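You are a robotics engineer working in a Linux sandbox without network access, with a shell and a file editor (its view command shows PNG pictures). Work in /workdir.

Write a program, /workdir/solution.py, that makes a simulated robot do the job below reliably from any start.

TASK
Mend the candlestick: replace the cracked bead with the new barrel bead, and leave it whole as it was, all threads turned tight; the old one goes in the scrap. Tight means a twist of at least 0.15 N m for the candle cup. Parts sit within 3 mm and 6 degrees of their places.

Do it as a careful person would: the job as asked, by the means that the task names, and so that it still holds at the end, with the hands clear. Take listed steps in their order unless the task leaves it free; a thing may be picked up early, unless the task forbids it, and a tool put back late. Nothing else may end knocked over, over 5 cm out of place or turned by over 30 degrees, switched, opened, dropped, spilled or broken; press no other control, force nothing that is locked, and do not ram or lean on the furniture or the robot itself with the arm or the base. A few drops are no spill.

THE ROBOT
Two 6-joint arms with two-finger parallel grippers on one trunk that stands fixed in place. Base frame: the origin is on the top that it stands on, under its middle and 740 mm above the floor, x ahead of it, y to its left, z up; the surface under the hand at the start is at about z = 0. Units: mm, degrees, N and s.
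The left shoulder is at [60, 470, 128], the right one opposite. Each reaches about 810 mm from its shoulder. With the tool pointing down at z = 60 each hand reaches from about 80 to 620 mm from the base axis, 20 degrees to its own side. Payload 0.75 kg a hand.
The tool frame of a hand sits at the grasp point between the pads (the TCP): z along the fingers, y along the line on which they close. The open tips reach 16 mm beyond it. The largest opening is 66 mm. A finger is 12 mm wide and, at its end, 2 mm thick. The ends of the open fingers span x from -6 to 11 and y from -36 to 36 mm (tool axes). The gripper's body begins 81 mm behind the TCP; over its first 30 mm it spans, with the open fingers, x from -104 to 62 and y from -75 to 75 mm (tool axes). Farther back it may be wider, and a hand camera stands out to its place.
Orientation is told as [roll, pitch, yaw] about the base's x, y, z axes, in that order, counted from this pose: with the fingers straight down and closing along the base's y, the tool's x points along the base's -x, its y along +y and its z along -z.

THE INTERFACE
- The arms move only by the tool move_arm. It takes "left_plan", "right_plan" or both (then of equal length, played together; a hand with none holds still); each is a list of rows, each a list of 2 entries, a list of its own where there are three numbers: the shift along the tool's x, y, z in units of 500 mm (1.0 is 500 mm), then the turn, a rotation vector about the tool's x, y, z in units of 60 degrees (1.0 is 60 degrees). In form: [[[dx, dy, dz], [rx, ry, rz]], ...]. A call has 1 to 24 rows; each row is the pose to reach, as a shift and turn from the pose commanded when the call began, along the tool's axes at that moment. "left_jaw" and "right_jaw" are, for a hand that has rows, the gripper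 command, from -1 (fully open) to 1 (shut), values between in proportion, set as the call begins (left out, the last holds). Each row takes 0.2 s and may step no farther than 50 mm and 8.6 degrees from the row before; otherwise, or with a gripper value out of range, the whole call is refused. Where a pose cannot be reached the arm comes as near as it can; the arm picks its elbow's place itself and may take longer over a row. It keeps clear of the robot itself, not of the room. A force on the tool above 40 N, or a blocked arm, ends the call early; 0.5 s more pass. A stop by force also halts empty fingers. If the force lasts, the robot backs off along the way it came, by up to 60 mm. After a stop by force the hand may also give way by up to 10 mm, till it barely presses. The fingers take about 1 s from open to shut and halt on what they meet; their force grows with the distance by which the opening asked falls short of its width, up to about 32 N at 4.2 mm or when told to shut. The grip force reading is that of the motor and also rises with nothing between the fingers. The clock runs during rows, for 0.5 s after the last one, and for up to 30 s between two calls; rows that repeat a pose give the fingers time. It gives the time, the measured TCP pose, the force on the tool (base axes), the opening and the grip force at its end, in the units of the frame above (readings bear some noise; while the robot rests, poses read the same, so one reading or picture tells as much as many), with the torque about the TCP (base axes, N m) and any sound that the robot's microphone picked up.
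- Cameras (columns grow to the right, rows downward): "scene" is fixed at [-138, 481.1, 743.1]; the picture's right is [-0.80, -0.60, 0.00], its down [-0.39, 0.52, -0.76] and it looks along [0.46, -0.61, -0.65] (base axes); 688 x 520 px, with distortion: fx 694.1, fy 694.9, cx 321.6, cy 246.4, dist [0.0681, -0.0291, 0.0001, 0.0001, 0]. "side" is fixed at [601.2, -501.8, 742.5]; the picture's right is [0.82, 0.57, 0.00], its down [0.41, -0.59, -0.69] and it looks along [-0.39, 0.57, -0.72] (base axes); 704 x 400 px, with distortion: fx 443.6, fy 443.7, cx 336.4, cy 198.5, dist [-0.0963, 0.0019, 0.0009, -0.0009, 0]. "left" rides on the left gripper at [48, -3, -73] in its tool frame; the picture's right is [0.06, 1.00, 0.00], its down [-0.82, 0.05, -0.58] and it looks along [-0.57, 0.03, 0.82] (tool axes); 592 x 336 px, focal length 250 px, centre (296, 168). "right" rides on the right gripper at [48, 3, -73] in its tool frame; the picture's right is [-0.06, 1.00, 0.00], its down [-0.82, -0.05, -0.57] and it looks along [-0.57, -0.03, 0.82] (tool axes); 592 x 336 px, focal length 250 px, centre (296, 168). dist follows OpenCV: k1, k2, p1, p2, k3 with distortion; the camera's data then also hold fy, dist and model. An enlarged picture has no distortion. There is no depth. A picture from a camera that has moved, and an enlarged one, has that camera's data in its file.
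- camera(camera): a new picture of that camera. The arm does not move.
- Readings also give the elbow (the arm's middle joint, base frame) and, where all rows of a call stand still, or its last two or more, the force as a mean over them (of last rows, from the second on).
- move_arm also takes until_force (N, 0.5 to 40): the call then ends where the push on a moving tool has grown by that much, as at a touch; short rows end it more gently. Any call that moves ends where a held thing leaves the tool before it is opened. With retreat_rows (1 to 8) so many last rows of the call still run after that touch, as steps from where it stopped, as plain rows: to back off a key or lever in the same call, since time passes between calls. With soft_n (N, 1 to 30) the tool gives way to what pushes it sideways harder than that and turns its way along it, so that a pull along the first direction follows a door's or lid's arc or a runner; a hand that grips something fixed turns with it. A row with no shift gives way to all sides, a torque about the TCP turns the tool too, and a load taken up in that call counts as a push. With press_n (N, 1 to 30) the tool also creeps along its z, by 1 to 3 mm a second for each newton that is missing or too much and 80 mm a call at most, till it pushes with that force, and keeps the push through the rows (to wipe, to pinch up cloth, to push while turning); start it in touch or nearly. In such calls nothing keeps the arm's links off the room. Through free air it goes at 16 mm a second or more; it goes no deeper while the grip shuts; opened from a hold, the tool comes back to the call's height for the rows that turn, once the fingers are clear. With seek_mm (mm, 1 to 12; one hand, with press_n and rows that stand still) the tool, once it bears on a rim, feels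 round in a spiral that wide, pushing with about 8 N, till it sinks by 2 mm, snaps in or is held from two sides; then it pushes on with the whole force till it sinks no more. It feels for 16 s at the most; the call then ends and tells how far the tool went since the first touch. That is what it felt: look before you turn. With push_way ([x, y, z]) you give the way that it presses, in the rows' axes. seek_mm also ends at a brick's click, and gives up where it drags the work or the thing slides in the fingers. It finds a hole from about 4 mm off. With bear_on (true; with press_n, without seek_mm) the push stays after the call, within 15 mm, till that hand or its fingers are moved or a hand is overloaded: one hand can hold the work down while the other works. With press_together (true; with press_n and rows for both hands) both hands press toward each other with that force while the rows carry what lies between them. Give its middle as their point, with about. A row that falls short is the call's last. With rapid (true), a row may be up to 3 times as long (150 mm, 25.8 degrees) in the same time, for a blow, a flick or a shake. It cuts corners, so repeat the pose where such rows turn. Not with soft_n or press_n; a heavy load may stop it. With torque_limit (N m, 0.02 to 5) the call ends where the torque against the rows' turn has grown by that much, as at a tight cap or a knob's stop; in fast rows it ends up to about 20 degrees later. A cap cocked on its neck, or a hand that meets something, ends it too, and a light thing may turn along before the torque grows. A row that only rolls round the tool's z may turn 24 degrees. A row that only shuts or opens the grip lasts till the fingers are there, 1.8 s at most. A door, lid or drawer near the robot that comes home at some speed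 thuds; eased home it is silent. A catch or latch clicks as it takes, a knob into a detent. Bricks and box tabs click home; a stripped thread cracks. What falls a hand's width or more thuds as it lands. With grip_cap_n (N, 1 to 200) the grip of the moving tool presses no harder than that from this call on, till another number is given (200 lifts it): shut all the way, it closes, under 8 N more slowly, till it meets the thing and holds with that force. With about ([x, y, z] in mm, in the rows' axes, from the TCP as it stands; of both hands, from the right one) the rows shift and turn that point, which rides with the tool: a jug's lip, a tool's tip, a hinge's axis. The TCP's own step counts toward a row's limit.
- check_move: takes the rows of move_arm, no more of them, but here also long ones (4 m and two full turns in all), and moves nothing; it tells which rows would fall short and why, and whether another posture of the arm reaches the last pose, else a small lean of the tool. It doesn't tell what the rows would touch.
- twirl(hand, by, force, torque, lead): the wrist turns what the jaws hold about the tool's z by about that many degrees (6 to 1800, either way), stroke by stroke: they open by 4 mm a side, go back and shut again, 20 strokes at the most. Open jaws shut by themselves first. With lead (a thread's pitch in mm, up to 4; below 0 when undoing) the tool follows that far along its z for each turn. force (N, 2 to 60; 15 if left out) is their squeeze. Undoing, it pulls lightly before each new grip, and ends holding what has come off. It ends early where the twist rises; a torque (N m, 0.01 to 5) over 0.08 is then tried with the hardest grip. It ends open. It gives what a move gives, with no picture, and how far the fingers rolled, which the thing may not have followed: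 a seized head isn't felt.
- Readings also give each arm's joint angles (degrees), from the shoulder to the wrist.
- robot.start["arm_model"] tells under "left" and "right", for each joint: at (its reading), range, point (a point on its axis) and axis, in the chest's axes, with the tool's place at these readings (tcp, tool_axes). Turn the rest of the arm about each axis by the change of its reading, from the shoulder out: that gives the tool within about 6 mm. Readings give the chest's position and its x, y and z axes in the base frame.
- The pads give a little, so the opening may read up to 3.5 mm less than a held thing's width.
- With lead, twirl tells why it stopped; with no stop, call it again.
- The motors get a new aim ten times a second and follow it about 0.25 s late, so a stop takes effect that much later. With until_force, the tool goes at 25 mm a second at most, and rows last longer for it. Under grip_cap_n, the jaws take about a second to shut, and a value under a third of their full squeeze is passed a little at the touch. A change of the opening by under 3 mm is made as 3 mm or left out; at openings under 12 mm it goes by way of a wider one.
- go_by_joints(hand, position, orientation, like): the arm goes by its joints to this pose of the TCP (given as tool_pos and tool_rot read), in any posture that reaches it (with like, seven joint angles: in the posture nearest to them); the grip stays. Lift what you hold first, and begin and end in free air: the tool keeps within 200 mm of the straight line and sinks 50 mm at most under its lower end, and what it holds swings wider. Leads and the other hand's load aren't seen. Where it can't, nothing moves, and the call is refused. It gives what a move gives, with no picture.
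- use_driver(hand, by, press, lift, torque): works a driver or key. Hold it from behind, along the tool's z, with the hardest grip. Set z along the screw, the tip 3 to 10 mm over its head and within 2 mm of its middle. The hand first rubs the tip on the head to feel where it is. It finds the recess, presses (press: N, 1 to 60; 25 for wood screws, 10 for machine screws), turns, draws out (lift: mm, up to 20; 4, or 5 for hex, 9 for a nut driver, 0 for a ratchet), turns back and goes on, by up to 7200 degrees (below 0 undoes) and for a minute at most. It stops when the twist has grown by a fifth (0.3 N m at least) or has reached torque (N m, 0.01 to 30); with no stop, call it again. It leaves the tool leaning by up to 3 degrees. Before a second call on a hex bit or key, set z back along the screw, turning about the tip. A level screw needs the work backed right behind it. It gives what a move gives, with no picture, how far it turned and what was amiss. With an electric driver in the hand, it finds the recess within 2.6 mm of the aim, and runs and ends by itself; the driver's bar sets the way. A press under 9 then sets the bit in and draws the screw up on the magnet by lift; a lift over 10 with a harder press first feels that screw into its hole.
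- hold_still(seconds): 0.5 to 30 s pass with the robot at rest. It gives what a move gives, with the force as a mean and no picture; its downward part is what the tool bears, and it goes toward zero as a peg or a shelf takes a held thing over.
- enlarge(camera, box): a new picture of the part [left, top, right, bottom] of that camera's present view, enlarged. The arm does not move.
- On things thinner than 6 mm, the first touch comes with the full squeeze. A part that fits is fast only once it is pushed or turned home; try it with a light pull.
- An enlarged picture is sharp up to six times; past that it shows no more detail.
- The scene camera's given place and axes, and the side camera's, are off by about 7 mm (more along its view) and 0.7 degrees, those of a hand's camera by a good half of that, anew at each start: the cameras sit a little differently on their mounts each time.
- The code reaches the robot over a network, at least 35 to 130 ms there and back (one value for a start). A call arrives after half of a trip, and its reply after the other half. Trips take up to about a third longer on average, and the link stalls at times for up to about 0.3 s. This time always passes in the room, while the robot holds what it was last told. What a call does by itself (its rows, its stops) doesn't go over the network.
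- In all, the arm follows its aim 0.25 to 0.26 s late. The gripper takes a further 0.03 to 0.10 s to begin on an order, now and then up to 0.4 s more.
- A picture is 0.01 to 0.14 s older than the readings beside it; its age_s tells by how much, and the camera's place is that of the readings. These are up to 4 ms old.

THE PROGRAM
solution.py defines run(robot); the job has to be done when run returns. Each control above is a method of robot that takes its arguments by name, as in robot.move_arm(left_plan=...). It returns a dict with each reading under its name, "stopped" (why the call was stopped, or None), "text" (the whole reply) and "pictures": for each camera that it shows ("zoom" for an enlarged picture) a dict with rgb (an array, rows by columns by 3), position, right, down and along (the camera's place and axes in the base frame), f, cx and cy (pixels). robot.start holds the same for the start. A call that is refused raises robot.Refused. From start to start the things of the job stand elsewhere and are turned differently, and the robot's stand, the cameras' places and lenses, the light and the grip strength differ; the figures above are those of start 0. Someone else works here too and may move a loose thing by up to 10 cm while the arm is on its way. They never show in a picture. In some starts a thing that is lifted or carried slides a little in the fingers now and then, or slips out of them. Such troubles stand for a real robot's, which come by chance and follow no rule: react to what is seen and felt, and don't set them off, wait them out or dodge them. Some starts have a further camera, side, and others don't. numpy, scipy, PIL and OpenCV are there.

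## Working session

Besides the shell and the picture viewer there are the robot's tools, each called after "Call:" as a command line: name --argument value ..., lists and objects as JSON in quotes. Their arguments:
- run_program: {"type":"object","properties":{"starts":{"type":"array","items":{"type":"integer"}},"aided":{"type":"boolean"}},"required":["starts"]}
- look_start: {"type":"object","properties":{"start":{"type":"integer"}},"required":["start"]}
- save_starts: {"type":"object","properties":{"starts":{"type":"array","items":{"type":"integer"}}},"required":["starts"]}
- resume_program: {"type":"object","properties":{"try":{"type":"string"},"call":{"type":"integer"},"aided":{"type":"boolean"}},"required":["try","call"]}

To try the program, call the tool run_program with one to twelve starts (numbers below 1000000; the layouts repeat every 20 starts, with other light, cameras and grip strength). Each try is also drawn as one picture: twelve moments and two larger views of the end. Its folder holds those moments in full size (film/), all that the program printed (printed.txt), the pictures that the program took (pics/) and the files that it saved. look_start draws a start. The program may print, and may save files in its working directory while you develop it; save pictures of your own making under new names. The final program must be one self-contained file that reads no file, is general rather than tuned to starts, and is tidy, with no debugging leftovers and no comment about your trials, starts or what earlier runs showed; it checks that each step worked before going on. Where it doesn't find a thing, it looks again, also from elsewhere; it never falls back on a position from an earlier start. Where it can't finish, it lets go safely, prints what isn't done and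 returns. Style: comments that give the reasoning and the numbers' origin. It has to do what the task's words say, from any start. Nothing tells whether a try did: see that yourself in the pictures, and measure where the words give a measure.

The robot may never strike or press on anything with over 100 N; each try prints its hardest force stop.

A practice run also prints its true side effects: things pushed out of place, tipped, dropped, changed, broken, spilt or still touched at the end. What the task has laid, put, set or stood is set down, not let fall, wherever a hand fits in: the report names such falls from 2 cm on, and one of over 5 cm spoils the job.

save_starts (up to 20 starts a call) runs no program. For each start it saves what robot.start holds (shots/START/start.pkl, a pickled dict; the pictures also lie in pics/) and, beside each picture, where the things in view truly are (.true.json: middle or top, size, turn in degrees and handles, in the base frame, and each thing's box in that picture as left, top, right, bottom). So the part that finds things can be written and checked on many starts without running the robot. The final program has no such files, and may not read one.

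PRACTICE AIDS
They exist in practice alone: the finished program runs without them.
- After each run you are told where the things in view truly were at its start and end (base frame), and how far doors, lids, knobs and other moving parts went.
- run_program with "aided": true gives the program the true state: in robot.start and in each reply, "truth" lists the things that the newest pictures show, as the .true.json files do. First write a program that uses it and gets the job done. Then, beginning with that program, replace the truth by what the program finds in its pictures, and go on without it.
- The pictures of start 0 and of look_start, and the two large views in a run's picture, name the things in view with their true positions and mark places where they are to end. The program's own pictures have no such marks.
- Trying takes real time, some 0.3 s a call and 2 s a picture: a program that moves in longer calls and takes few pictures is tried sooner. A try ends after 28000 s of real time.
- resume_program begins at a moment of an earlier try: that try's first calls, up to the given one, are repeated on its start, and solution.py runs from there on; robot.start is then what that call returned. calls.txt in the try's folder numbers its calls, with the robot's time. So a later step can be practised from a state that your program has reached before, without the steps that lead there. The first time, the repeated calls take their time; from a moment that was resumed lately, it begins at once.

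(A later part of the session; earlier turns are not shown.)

Call:
run_program --starts '[85,86,87,88,89,90,91,92,93,94,95,96]'

```text
start 85: the program ran to its end; ended at 628 s after 424 calls; force stops 0; side effects: none; picture: runs/041_start85/film.png
truly, at the start (base frame, mm): green ball bead middle [355.0, -90.0, 46.0], turned -90.0 degrees; brass spacer middle [355.0, -90.0, 68.0], turned -90.0 degrees; barrel bead middle [278.0, 110.0, 15.0], turned -115.0 degrees; brass spacer middle [355.0, -90.0, 110.0], turned -90.0 degrees; orange ball bead middle [355.0, -90.0, 129.0], turned -90.0 degrees; purple cone bead middle [355.0, -90.0, 153.0], turned -90.0 degrees; drip pan middle [355.0, -90.0, 170.0], turned -90.0 degrees; candle cup middle [355.0, -90.0, 188.0], turned -90.0 degrees; cracked bead middle [355.0, -90.0, 89.0], turned -90.0 degrees; scrap top [415.0, 110.0, 4.0], turned -90.0 degrees; candlestick foot middle [355.0, -90.0, 88.0], turned -90.0 degrees; bead board middle [350.0, -305.0, 3.0], turned -90.0 degrees; scrap tray middle [415.0, 110.0, 11.0], turned -90.0 degrees; leaflet middle [601.0, -39.0, 133.0], turned -92.0 degrees
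truly, at the end (base frame, mm): green ball bead middle [355.0, -90.0, 46.0], turned -90.0 degrees; brass spacer middle [355.0, -90.0, 68.0], turned -90.0 degrees; barrel bead middle [356.0, -90.0, 89.0], turned -134.0 degrees; brass spacer middle [356.0, -90.0, 110.0], turned -91.0 degrees; orange ball bead middle [355.0, -89.0, 129.0], turned -92.0 degrees; purple cone bead middle [356.0, -90.0, 153.0], turned -92.0 degrees; drip pan middle [355.0, -89.0, 170.0], turned -92.0 degrees; candle cup middle [355.0, -90.0, 188.0], turned -119.0 degrees; cracked bead middle [415.0, 112.0, 19.0], turned -7.0 degrees; scrap top [415.0, 110.0, 4.0], turned -90.0 degrees; oval stone middle [243.0, 452.0, 14.0], turned -112.0 degrees; bead board middle [350.0, -305.0, 3.0], turned -90.0 degrees; square stone middle [303.0, 452.0, 13.0], turned -101.0 degrees; square stone middle [243.0, 510.0, 13.0], turned -73.0 degrees; stone board middle [273.0, 510.0, 3.0], turned -90.0 degrees; round stone middle [303.0, 510.0, 14.0], turned -90.0 degrees
The candlestick is mended.

start 86: the program ran to its end; ended at 585 s after 407 calls; force stops 0; side effects: none; picture: runs/041_start86/film.png
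truly, at the start (base frame, mm): green ball bead middle [355.0, -90.0, 46.0], turned -90.0 degrees; brass spacer middle [355.0, -90.0, 68.0], turned -90.0 degrees; barrel bead middle [446.0, -115.0, 15.0], turned -84.0 degrees; brass spacer middle [355.0, -90.0, 110.0], turned -90.0 degrees; orange ball bead middle [355.0, -90.0, 129.0], turned -90.0 degrees; purple cone bead middle [355.0, -90.0, 153.0], turned -90.0 degrees; drip pan middle [355.0, -90.0, 170.0], turned -90.0 degrees; candle cup middle [355.0, -90.0, 188.0], turned -90.0 degrees; cracked bead middle [355.0, -90.0, 89.0], turned -90.0 degrees; scrap top [325.0, 150.0, 4.0], turned 43.0 degrees; scrap tray middle [325.0, 150.0, 11.0], turned 43.0 degrees; candlestick foot middle [355.0, -90.0, 88.0], turned -90.0 degrees; bead board middle [350.0, -305.0, 3.0], turned -90.0 degrees; leaflet middle [601.0, -87.0, 133.0], turned -94.0 degrees
truly, at the end (base frame, mm): green ball bead middle [355.0, -90.0, 46.0], turned -90.0 degrees; brass spacer middle [355.0, -90.0, 68.0], turned -90.0 degrees; barrel bead middle [355.0, -89.0, 89.0], turned -95.0 degrees; brass spacer middle [355.0, -89.0, 110.0], turned -92.0 degrees; orange ball bead middle [356.0, -90.0, 129.0], turned -91.0 degrees; purple cone bead middle [355.0, -89.0, 153.0], turned -96.0 degrees; drip pan middle [355.0, -89.0, 170.0], turned -91.0 degrees; candle cup middle [355.0, -90.0, 188.0], turned -134.0 degrees; cracked bead middle [332.0, 158.0, 19.0], turned -96.0 degrees; scrap top [325.0, 149.0, 4.0], turned 42.0 degrees; oval stone middle [243.0, 452.0, 14.0], turned -112.0 degrees; bead board middle [351.0, -304.0, 3.0], turned -90.0 degrees; square stone middle [303.0, 452.0, 13.0], turned -101.0 degrees; scrap tray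 middle [325.0, 149.0, 11.0], turned 42.0 degrees; square stone middle [243.0, 510.0, 13.0], turned -73.0 degrees; stone board middle [273.0, 510.0, 3.0], turned -90.0 degrees
The candlestick is mended.

start 87: the program ran to its end; ended at 587 s after 404 calls; force stops 0; side effects: none; picture: runs/041_start87/film.png
truly, at the start (base frame, mm): green ball bead middle [355.0, -140.0, 46.0], turned -90.0 degrees; brass spacer middle [355.0, -140.0, 68.0], turned -90.0 degrees; barrel bead middle [204.0, 17.0, 15.0], turned -54.0 degrees; brass spacer middle [355.0, -140.0, 110.0], turned -90.0 degrees; orange ball bead middle [355.0, -140.0, 129.0], turned -90.0 degrees; purple cone bead middle [355.0, -140.0, 153.0], turned -90.0 degrees; drip pan middle [355.0, -140.0, 170.0], turned -90.0 degrees; candle cup middle [355.0, -140.0, 188.0], turned -90.0 degrees; cracked bead middle [355.0, -140.0, 89.0], turned -90.0 degrees; scrap top [415.0, 60.0, 4.0], turned -90.0 degrees; round stone middle [303.0, 460.0, 14.0], turned -90.0 degrees; square stone middle [243.0, 460.0, 13.0], turned -73.0 degrees; square stone middle [303.0, 402.0, 13.0], turned -101.0 degrees; stone board middle [273.0, 460.0, 3.0], turned -90.0 degrees; oval stone middle [243.0, 402.0, 14.0], turned -112.0 degrees; candlestick foot middle [355.0, -140.0, 88.0], turned -90.0 degrees
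truly, at the end (base frame, mm): green ball bead middle [355.0, -140.0, 46.0], turned -90.0 degrees; brass spacer middle [355.0, -140.0, 68.0], turned -91.0 degrees; barrel bead middle [356.0, -140.0, 89.0], turned -80.0 degrees; brass spacer middle [356.0, -140.0, 110.0], turned -91.0 degrees; orange ball bead middle [356.0, -140.0, 129.0], turned -91.0 degrees; purple cone bead middle [356.0, -140.0, 153.0], turned -92.0 degrees; drip pan middle [355.0, -139.0, 170.0], turned -92.0 degrees; candle cup middle [355.0, -140.0, 188.0], turned -163.0 degrees; cracked bead middle [415.0, 57.0, 19.0], turned -142.0 degrees; scrap top [415.0, 60.0, 4.0], turned -90.0 degrees; oval stone middle [243.0, 402.0, 14.0], turned -112.0 degrees; square stone middle [303.0, 402.0, 13.0], turned -101.0 degrees; square stone middle [243.0, 460.0, 13.0], turned -73.0 degrees; bead board middle [350.0, -355.0, 3.0], turned -90.0 degrees; stone board middle [273.0, 460.0, 3.0], turned -90.0 degrees; round stone middle [303.0, 460.0, 14.0], turned -90.0 degrees
The candlestick is mended.

start 88: the program ran to its end; ended at 593 s after 407 calls; force stops 0; side effects: none; picture: runs/041_start88/film.png
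truly, at the start (base frame, mm): green ball bead middle [355.0, -90.0, 46.0], turned -90.0 degrees; brass spacer middle [355.0, -90.0, 68.0], turned -90.0 degrees; barrel bead middle [413.0, 24.0, 15.0], turned -178.0 degrees; brass spacer middle [355.0, -90.0, 110.0], turned -90.0 degrees; orange ball bead middle [355.0, -90.0, 129.0], turned -90.0 degrees; purple cone bead middle [355.0, -90.0, 153.0], turned -90.0 degrees; drip pan middle [355.0, -90.0, 170.0], turned -90.0 degrees; candle cup middle [355.0, -90.0, 188.0], turned -90.0 degrees; cracked bead middle [355.0, -90.0, 89.0], turned -90.0 degrees; scrap top [244.0, 80.0, 4.0], turned 93.0 degrees; scrap tray middle [244.0, 80.0, 11.0], turned 93.0 degrees; candlestick foot middle [355.0, -90.0, 88.0], turned -90.0 degrees; bead board middle [350.0, -305.0, 3.0], turned -90.0 degrees; leaflet middle [590.0, -26.0, 133.0], turned -88.0 degrees
truly, at the end (base frame, mm): green ball bead middle [355.0, -91.0, 46.0], turned -91.0 degrees; brass spacer middle [355.0, -91.0, 68.0], turned -91.0 degrees; barrel bead middle [356.0, -91.0, 89.0], turned -141.0 degrees; brass spacer middle [355.0, -90.0, 110.0], turned -97.0 degrees; orange ball bead middle [355.0, -90.0, 129.0], turned -95.0 degrees; purple cone bead middle [356.0, -91.0, 153.0], turned -93.0 degrees; drip pan middle [356.0, -91.0, 170.0], turned -92.0 degrees; candle cup middle [355.0, -91.0, 188.0], turned -131.0 degrees; cracked bead middle [242.0, 86.0, 19.0], turned -131.0 degrees; scrap top [244.0, 80.0, 4.0], turned 93.0 degrees; oval stone middle [243.0, 452.0, 14.0], turned -112.0 degrees; bead board middle [350.0, -305.0, 3.0], turned -90.0 degrees; square stone middle [303.0, 452.0, 13.0], turned -101.0 degrees; square stone middle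 [243.0, 510.0, 13.0], turned -73.0 degrees; stone board middle [273.0, 510.0, 3.0], turned -90.0 degrees; round stone middle [303.0, 510.0, 14.0], turned -90.0 degrees
The candlestick is mended.

start 89: the program ran to its end; ended at 623 s after 413 calls; force stops 0; side effects: none; picture: runs/041_start89/film.png
truly, at the start (base frame, mm): green ball bead middle [305.0, -90.0, 46.0], turned -90.0 degrees; brass spacer middle [305.0, -90.0, 68.0], turned -90.0 degrees; barrel bead middle [202.0, 162.0, 15.0], turned 70.0 degrees; brass spacer middle [305.0, -90.0, 110.0], turned -90.0 degrees; orange ball bead middle [305.0, -90.0, 129.0], turned -90.0 degrees; purple cone bead middle [305.0, -90.0, 153.0], turned -90.0 degrees; drip pan middle [305.0, -90.0, 170.0], turned -90.0 degrees; candle cup middle [305.0, -90.0, 188.0], turned -90.0 degrees; cracked bead middle [305.0, -90.0, 89.0], turned -90.0 degrees; scrap top [365.0, 110.0, 4.0], turned -90.0 degrees; candlestick foot middle [305.0, -90.0, 88.0], turned -90.0 degrees; scrap tray middle [365.0, 110.0, 11.0], turned -90.0 degrees; bead board middle [300.0, -305.0, 3.0], turned -90.0 degrees; leaflet middle [552.0, -106.0, 133.0], turned -87.0 degrees
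truly, at the end (base frame, mm): green ball bead middle [305.0, -90.0, 46.0], turned -90.0 degrees; brass spacer middle [305.0, -90.0, 68.0], turned -90.0 degrees; barrel bead middle [306.0, -90.0, 89.0], turned 48.0 degrees; brass spacer middle [306.0, -90.0, 110.0], turned -90.0 degrees; orange ball bead middle [306.0, -89.0, 129.0], turned -90.0 degrees; purple cone bead middle [305.0, -90.0, 153.0], turned -91.0 degrees; drip pan middle [305.0, -89.0, 170.0], turned -91.0 degrees; candle cup middle [305.0, -90.0, 188.0], turned -120.0 degrees; cracked bead middle [364.0, 95.0, 19.0], turned -66.0 degrees; scrap top [365.0, 110.0, 4.0], turned -90.0 degrees; bead board middle [300.0, -305.0, 3.0], turned -90.0 degrees; oval stone middle [193.0, 452.0, 14.0], turned -112.0 degrees; square stone middle [253.0, 452.0, 13.0], turned -101.0 degrees; stone board middle [223.0, 510.0, 3.0], turned -90.0 degrees; candlestick foot middle [305.0, -90.0, 88.0], turned -90.0 degrees; scrap tray middle [365.0, 110.0, 11.0], turned -90.0 degrees
The candlestick is mended.

start 90: the program ran to its end; ended at 575 s after 406 calls; force stops 0; side effects: none; picture: runs/041_start90/film.png
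truly, at the start (base frame, mm): green ball bead middle [355.0, -140.0, 46.0], turned -90.0 degrees; brass spacer middle [355.0, -140.0, 68.0], turned -90.0 degrees; barrel bead middle [222.0, -88.0, 15.0], turned -7.0 degrees; brass spacer middle [355.0, -140.0, 110.0], turned -90.0 degrees; orange ball bead middle [355.0, -140.0, 129.0], turned -90.0 degrees; purple cone bead middle [355.0, -140.0, 153.0], turned -90.0 degrees; drip pan middle [355.0, -140.0, 170.0], turned -90.0 degrees; candle cup middle [355.0, -140.0, 188.0], turned -90.0 degrees; cracked bead middle [355.0, -140.0, 89.0], turned -90.0 degrees; scrap top [415.0, 60.0, 4.0], turned -90.0 degrees; round stone middle [303.0, 460.0, 14.0], turned -90.0 degrees; square stone middle [303.0, 402.0, 13.0], turned -101.0 degrees; stone board middle [273.0, 460.0, 3.0], turned -90.0 degrees; candlestick foot middle [355.0, -140.0, 88.0], turned -90.0 degrees; jewel box lid middle [425.0, 460.0, 23.0], turned -90.0 degrees; bead board middle [350.0, -355.0, 3.0], turned -90.0 degrees
truly, at the end (base frame, mm): green ball bead middle [356.0, -142.0, 46.0], turned -93.0 degrees; brass spacer middle [356.0, -142.0, 68.0], turned -93.0 degrees; barrel bead middle [357.0, -142.0, 89.0], turned -29.0 degrees; brass spacer middle [357.0, -142.0, 110.0], turned -96.0 degrees; orange ball bead middle [357.0, -142.0, 129.0], turned -94.0 degrees; purple cone bead middle [357.0, -142.0, 153.0], turned -94.0 degrees; drip pan middle [356.0, -142.0, 170.0], turned -93.0 degrees; candle cup middle [356.0, -142.0, 188.0], turned -131.0 degrees; cracked bead middle [418.0, 60.0, 19.0], turned -142.0 degrees; scrap top [415.0, 60.0, 4.0], turned -90.0 degrees; oval stone middle [243.0, 402.0, 14.0], turned -112.0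 degrees; square stone middle [303.0, 402.0, 13.0], turned -101.0 degrees; bead board middle [350.0, -355.0, 3.0], turned -90.0 degrees; stone board middle [273.0, 460.0, 3.0], turned -90.0 degrees; round stone middle [303.0, 460.0, 14.0], turned -90.0 degrees; candlestick foot middle [356.0, -142.0, 88.0], turned -93.0 degrees
The candlestick is mended.

start 91: the program ran to its end; ended at 903 s after 561 calls; force stops 0; side effects: none; picture: runs/041_start91/film.png
truly, at the start (base frame, mm): green ball bead middle [355.0, 10.0, 46.0], turned -90.0 degrees; brass spacer middle [355.0, 10.0, 68.0], turned -90.0 degrees; barrel bead middle [331.0, 137.0, 15.0], turned 151.0 degrees; brass spacer middle [355.0, 10.0, 110.0], turned -90.0 degrees; orange ball bead middle [355.0, 10.0, 129.0], turned -90.0 degrees; purple cone bead middle [355.0, 10.0, 153.0], turned -90.0 degrees; drip pan middle [355.0, 10.0, 170.0], turned -90.0 degrees; candle cup middle [355.0, 10.0, 188.0], turned -90.0 degrees; cracked bead middle [355.0, 10.0, 89.0], turned -90.0 degrees; scrap top [190.0, 149.0, 4.0], turned -78.0 degrees; candlestick foot middle [355.0, 10.0, 88.0], turned -90.0 degrees; scrap tray middle [190.0, 149.0, 11.0], turned -78.0 degrees; bead board middle [350.0, -205.0, 3.0], turned -90.0 degrees; leaflet middle [594.0, 31.0, 133.0], turned -93.0 degrees
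truly, at the end (base frame, mm): green ball bead middle [355.0, 12.0, 46.0], turned -91.0 degrees; brass spacer middle [355.0, 12.0, 68.0], turned -91.0 degrees; barrel bead middle [355.0, 12.0, 89.0], turned 160.0 degrees; brass spacer middle [356.0, 12.0, 110.0], turned -92.0 degrees; orange ball bead middle [355.0, 12.0, 129.0], turned -91.0 degrees; purple cone bead middle [355.0, 12.0, 153.0], turned -92.0 degrees; drip pan middle [355.0, 12.0, 170.0], turned -32.0 degrees; candle cup middle [355.0, 12.0, 188.0], turned 178.0 degrees; cracked bead middle [189.0, 145.0, 19.0], turned -130.0 degrees; scrap top [190.0, 149.0, 4.0], turned -78.0 degrees; scrap tray middle [190.0, 149.0, 11.0], turned -78.0 degrees; bead board middle [350.0, -205.0, 3.0], turned -90.0 degrees; oval stone middle [243.0, 552.0, 14.0], turned -112.0 degrees; square stone middle [303.0, 552.0, 13.0], turned -101.0 degrees; stone board middle [273.0, 610.0, 3.0], turned -90.0 degrees; round stone middle [303.0, 610.0, 14.0], turned -90.0 degrees
The candlestick is mended.

start 92: the program ran to its end; ended at 996 s after 644 calls; force stops 0; side effects: none; picture: runs/041_start92/film.png
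truly, at the start (base frame, mm): green ball bead middle [355.0, -90.0, 46.0], turned -90.0 degrees; brass spacer middle [355.0, -90.0, 68.0], turned -90.0 degrees; barrel bead middle [321.0, 113.0, 15.0], turned -103.0 degrees; brass spacer middle [355.0, -90.0, 110.0], turned -90.0 degrees; orange ball bead middle [355.0, -90.0, 129.0], turned -90.0 degrees; purple cone bead middle [355.0, -90.0, 153.0], turned -90.0 degrees; drip pan middle [355.0, -90.0, 170.0], turned -90.0 degrees; candle cup middle [355.0, -90.0, 188.0], turned -90.0 degrees; cracked bead middle [355.0, -90.0, 89.0], turned -90.0 degrees; scrap top [415.0, 110.0, 4.0], turned -90.0 degrees; scrap tray middle [415.0, 110.0, 11.0], turned -90.0 degrees; candlestick foot middle [355.0, -90.0, 88.0], turned -90.0 degrees; bead board middle [350.0, -305.0, 3.0], turned -90.0 degrees; leaflet middle [604.0, -127.0, 133.0], turned -87.0 degrees; oval stone middle [243.0, 452.0, 14.0], turned -112.0 degrees; square stone middle [303.0, 452.0, 13.0], turned -101.0 degrees
truly, at the end (base frame, mm): green ball bead middle [355.0, -90.0, 46.0], turned -90.0 degrees; brass spacer middle [355.0, -90.0, 68.0], turned -90.0 degrees; barrel bead middle [356.0, -90.0, 89.0], turned -76.0 degrees; brass spacer middle [356.0, -89.0, 110.0], turned -96.0 degrees; orange ball bead middle [356.0, -90.0, 129.0], turned -91.0 degrees; purple cone bead middle [356.0, -90.0, 153.0], turned -92.0 degrees; drip pan middle [356.0, -90.0, 170.0], turned -92.0 degrees; candle cup middle [355.0, -90.0, 188.0], turned -91.0 degrees; cracked bead middle [403.0, 81.0, 19.0], turned -124.0 degrees; scrap top [415.0, 103.0, 4.0], turned -89.0 degrees; oval stone middle [243.0, 452.0, 14.0], turned -112.0 degrees; bead board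 middle [351.0, -305.0, 3.0], turned -90.0 degrees; square stone middle [303.0, 452.0, 13.0], turned -101.0 degrees; square stone middle [243.0, 510.0, 13.0], turned -73.0 degrees; stone board middle [273.0, 510.0, 3.0], turned -90.0 degrees; round stone middle [303.0, 510.0, 14.0], turned -90.0 degrees
Setback in "put on the spacer": the spacer is not where it was
The candlestick is mended.

start 93: the program ran to its end; ended at 681 s after 462 calls; force stops 0; side effects: none; picture: runs/041_start93/film.png
truly, at the start (base frame, mm): green ball bead middle [355.0, -90.0, 46.0], turned -90.0 degrees; brass spacer middle [355.0, -90.0, 68.0], turned -90.0 degrees; barrel bead middle [264.0, -100.0, 15.0], turned -124.0 degrees; brass spacer middle [355.0, -90.0, 110.0], turned -90.0 degrees; orange ball bead middle [355.0, -90.0, 129.0], turned -90.0 degrees; purple cone bead middle [355.0, -90.0, 153.0], turned -90.0 degrees; drip pan middle [355.0, -90.0, 170.0], turned -90.0 degrees; candle cup middle [355.0, -90.0, 188.0], turned -90.0 degrees; cracked bead middle [355.0, -90.0, 89.0], turned -90.0 degrees; scrap top [196.0, 71.0, 4.0], turned -94.0 degrees; scrap tray middle [196.0, 71.0, 11.0], turned -94.0 degrees; candlestick foot middle [355.0, -90.0, 88.0], turned -90.0 degrees; bead board middle [350.0, -305.0, 3.0], turned -90.0 degrees; leaflet middle [600.0, -56.0, 133.0], turned -87.0 degrees
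truly, at the end (base frame, mm): green ball bead middle [355.0, -90.0, 46.0], turned -90.0 degrees; brass spacer middle [355.0, -90.0, 68.0], turned -90.0 degrees; barrel bead middle [356.0, -90.0, 89.0], turned -94.0 degrees; brass spacer middle [356.0, -90.0, 110.0], turned -92.0 degrees; orange ball bead middle [355.0, -89.0, 129.0], turned -91.0 degrees; purple cone bead middle [355.0, -89.0, 153.0], turned -92.0 degrees; drip pan middle [355.0, -90.0, 170.0], turned -94.0 degrees; candle cup middle [355.0, -90.0, 188.0], turned 154.0 degrees; cracked bead middle [193.0, 74.0, 19.0], turned -138.0 degrees; scrap top [196.0, 71.0, 4.0], turned -94.0 degrees; oval stone middle [243.0, 452.0, 14.0], turned -112.0 degrees; bead board middle [351.0, -304.0, 3.0], turned -90.0 degrees; square stone middle [303.0, 452.0, 13.0], turned -101.0 degrees; square stone middle [243.0, 510.0, 13.0], turned -73.0 degrees; scrap tray middle [196.0, 71.0, 11.0], turned -94.0 degrees; stone board middle [273.0, 510.0, 3.0], turned -90.0 degrees
Setback in "put on the candle cup": the candle cup is not where it was
The candlestick is mended.

start 94: the program ran to its end; ended at 1418 s after 836 calls; force stops 0; side effects: none; picture: runs/041_start94/film.png
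truly, at the start (base frame, mm): green ball bead middle [355.0, 10.0, 46.0], turned -90.0 degrees; brass spacer middle [355.0, 10.0, 68.0], turned -90.0 degrees; barrel bead middle [221.0, 190.0, 15.0], turned 93.0 degrees; brass spacer middle [355.0, 10.0, 110.0], turned -90.0 degrees; orange ball bead middle [355.0, 10.0, 129.0], turned -90.0 degrees; purple cone bead middle [355.0, 10.0, 153.0], turned -90.0 degrees; drip pan middle [355.0, 10.0, 170.0], turned -90.0 degrees; candle cup middle [355.0, 10.0, 188.0], turned -90.0 degrees; cracked bead middle [355.0, 10.0, 89.0], turned -90.0 degrees; scrap top [386.0, 175.0, 4.0], turned 178.0 degrees; scrap tray middle [386.0, 175.0, 11.0], turned 178.0 degrees; candlestick foot middle [355.0, 10.0, 88.0], turned -90.0 degrees; bead board middle [350.0, -205.0, 3.0], turned -90.0 degrees; leaflet middle [592.0, 15.0, 133.0], turned -90.0 degrees
truly, at the end (base frame, mm): green ball bead middle [356.0, 12.0, 46.0], turned -89.0 degrees; brass spacer middle [356.0, 12.0, 68.0], turned -89.0 degrees; barrel bead middle [357.0, 12.0, 89.0], turned 74.0 degrees; brass spacer middle [356.0, 12.0, 110.0], turned -90.0 degrees; orange ball bead middle [356.0, 13.0, 129.0], turned -91.0 degrees; purple cone bead middle [357.0, 13.0, 153.0], turned -89.0 degrees; drip pan middle [356.0, 12.0, 170.0], turned -91.0 degrees; candle cup middle [357.0, 12.0, 188.0], turned -16.0 degrees; cracked bead middle [386.0, 170.0, 19.0], turned -84.0 degrees; scrap top [386.0, 175.0, 4.0], turned 178.0 degrees; bead board middle [350.0, -205.0, 3.0], turned -90.0 degrees; scrap tray middle [386.0, 175.0, 11.0], turned 178.0 degrees; oval stone middle [243.0, 552.0, 14.0], turned -112.0 degrees; square stone middle [303.0, 552.0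, 13.0], turned -101.0 degrees; square stone middle [243.0, 610.0, 13.0], turned -73.0 degrees; stone board middle [273.0, 610.0, 3.0], turned -90.0 degrees
Setback in "unscrew the candle cup": the cup does not come loose
The candlestick is mended.

start 95: the program ran to its end; ended at 599 s after 401 calls; force stops 0; side effects: none; picture: runs/041_start95/film.png
truly, at the start (base frame, mm): green ball bead middle [355.0, -140.0, 46.0], turned -90.0 degrees; brass spacer middle [355.0, -140.0, 68.0], turned -90.0 degrees; barrel bead middle [219.0, 74.0, 15.0], turned 5.0 degrees; brass spacer middle [355.0, -140.0, 110.0], turned -90.0 degrees; orange ball bead middle [355.0, -140.0, 129.0], turned -90.0 degrees; purple cone bead middle [355.0, -140.0, 153.0], turned -90.0 degrees; drip pan middle [355.0, -140.0, 170.0], turned -90.0 degrees; candle cup middle [355.0, -140.0, 188.0], turned -90.0 degrees; cracked bead middle [355.0, -140.0, 89.0], turned -90.0 degrees; scrap top [325.0, 106.0, 4.0], turned 8.0 degrees; round stone middle [303.0, 460.0, 14.0], turned -90.0 degrees; candlestick foot middle [355.0, -140.0, 88.0], turned -90.0 degrees; square stone middle [243.0, 460.0, 13.0], turned -73.0 degrees; square stone middle [303.0, 402.0, 13.0], turned -101.0 degrees; stone board middle [273.0, 460.0, 3.0], turned -90.0 degrees; oval stone middle [243.0, 402.0, 14.0], turned -112.0 degrees
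truly, at the end (base frame, mm): green ball bead middle [356.0, -143.0, 46.0], turned -93.0 degrees; brass spacer middle [356.0, -143.0, 68.0], turned -93.0 degrees; barrel bead middle [357.0, -143.0, 89.0], turned -24.0 degrees; brass spacer middle [356.0, -142.0, 110.0], turned -94.0 degrees; orange ball bead middle [357.0, -142.0, 129.0], turned -94.0 degrees; purple cone bead middle [357.0, -142.0, 153.0], turned -94.0 degrees; drip pan middle [357.0, -142.0, 170.0], turned -94.0 degrees; candle cup middle [356.0, -143.0, 188.0], turned -119.0 degrees; cracked bead middle [322.0, 104.0, 19.0], turned -53.0 degrees; scrap top [325.0, 106.0, 4.0], turned 8.0 degrees; oval stone middle [243.0, 402.0, 14.0], turned -112.0 degrees; square stone middle [303.0, 402.0, 13.0], turned -101.0 degrees; bead board middle [350.0, -354.0, 3.0], turned -90.0 degrees; stone board middle [273.0, 460.0, 3.0], turned -90.0 degrees; round stone middle [303.0, 460.0, 14.0], turned -90.0 degrees; candlestick foot middle [356.0, -143.0, 88.0], turned -93.0 degrees
The candlestick is mended.

start 96: the program ran to its end; ended at 662 s after 423 calls; force stops 0; side effects: none; picture: runs/041_start96/film.png
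truly, at the start (base frame, mm): green ball bead middle [305.0, -140.0, 46.0], turned -90.0 degrees; brass spacer middle [305.0, -140.0, 68.0], turned -90.0 degrees; barrel bead middle [374.0, -94.0, 15.0], turned 59.0 degrees; brass spacer middle [305.0, -140.0, 110.0], turned -90.0 degrees; orange ball bead middle [305.0, -140.0, 129.0], turned -90.0 degrees; purple cone bead middle [305.0, -140.0, 153.0], turned -90.0 degrees; drip pan middle [305.0, -140.0, 170.0], turned -90.0 degrees; candle cup middle [305.0, -140.0, 188.0], turned -90.0 degrees; cracked bead middle [305.0, -140.0, 89.0], turned -90.0 degrees; scrap top [198.0, 12.0, 4.0], turned 171.0 degrees; round stone middle [253.0, 460.0, 14.0], turned -90.0 degrees; square stone middle [253.0, 402.0, 13.0], turned -101.0 degrees; jewel box lid middle [375.0, 460.0, 23.0], turned -90.0 degrees; square stone middle [193.0, 460.0, 13.0], turned -73.0 degrees; stone board middle [223.0, 460.0, 3.0], turned -90.0 degrees; bead board middle [300.0, -355.0, 3.0], turned -90.0 degrees
truly, at the end (base frame, mm): green ball bead middle [305.0, -140.0, 46.0], turned -90.0 degrees; brass spacer middle [305.0, -140.0, 68.0], turned -90.0 degrees; barrel bead middle [306.0, -139.0, 89.0], turned -89.0 degrees; brass spacer middle [306.0, -139.0, 110.0], turned -92.0 degrees; orange ball bead middle [306.0, -139.0, 129.0], turned -92.0 degrees; purple cone bead middle [306.0, -139.0, 153.0], turned -91.0 degrees; drip pan middle [305.0, -139.0, 170.0], turned -91.0 degrees; candle cup middle [305.0, -140.0, 188.0], turned -175.0 degrees; cracked bead middle [197.0, 9.0, 19.0], turned -69.0 degrees; scrap top [198.0, 12.0, 4.0], turned 170.0 degrees; oval stone middle [193.0, 402.0, 14.0], turned -112.0 degrees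; bead board middle [300.0, -355.0, 3.0], turned -90.0 degrees; round stone middle [253.0, 460.0, 14.0], turned -90.0 degrees; stone board middle [223.0, 460.0, 3.0], turned -90.0 degrees; candlestick foot middle [305.0, -140.0, 88.0], turned -90.0 degrees; jewel box lid middle [375.0, 460.0, 23.0], turned -90.0 degrees
The candlestick is mended.
```

```bash
cd /workdir && md5sum solution.py final_041.py && wc -l solution.py && ls runs | tail -15 && for r in runs/041_*92* runs/041_*94* runs/041_*93*; do echo "== $r"; ls $r | head -20; cat $r/printed.txt; done
```

```text
d3dd0edc1143245344bf3579f117b772  solution.py
d3dd0edc1143245344bf3579f117b772  final_041.py
2069 solution.py
040_start74
040_start80
040_start84
041_start85
041_start86
041_start87
041_start88
041_start89
041_start90
041_start91
041_start92
041_start93
041_start94
041_start95
041_start96
== runs/041_start92
calls.txt
film
film.png
pics
printed.txt
solution.py
Setback in "put on the spacer": the spacer is not where it was
The candlestick is mended.
== runs/041_start94
calls.txt
film
film.png
pics
printed.txt
solution.py
Setback in "unscrew the candle cup": the cup does not come loose
The candlestick is mended.
== runs/041_start93
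calls.txt
film
film.png
pics
printed.txt
solution.py
Setback in "put on the candle cup": the candle cup is not where it was
The candlestick is mended.
```

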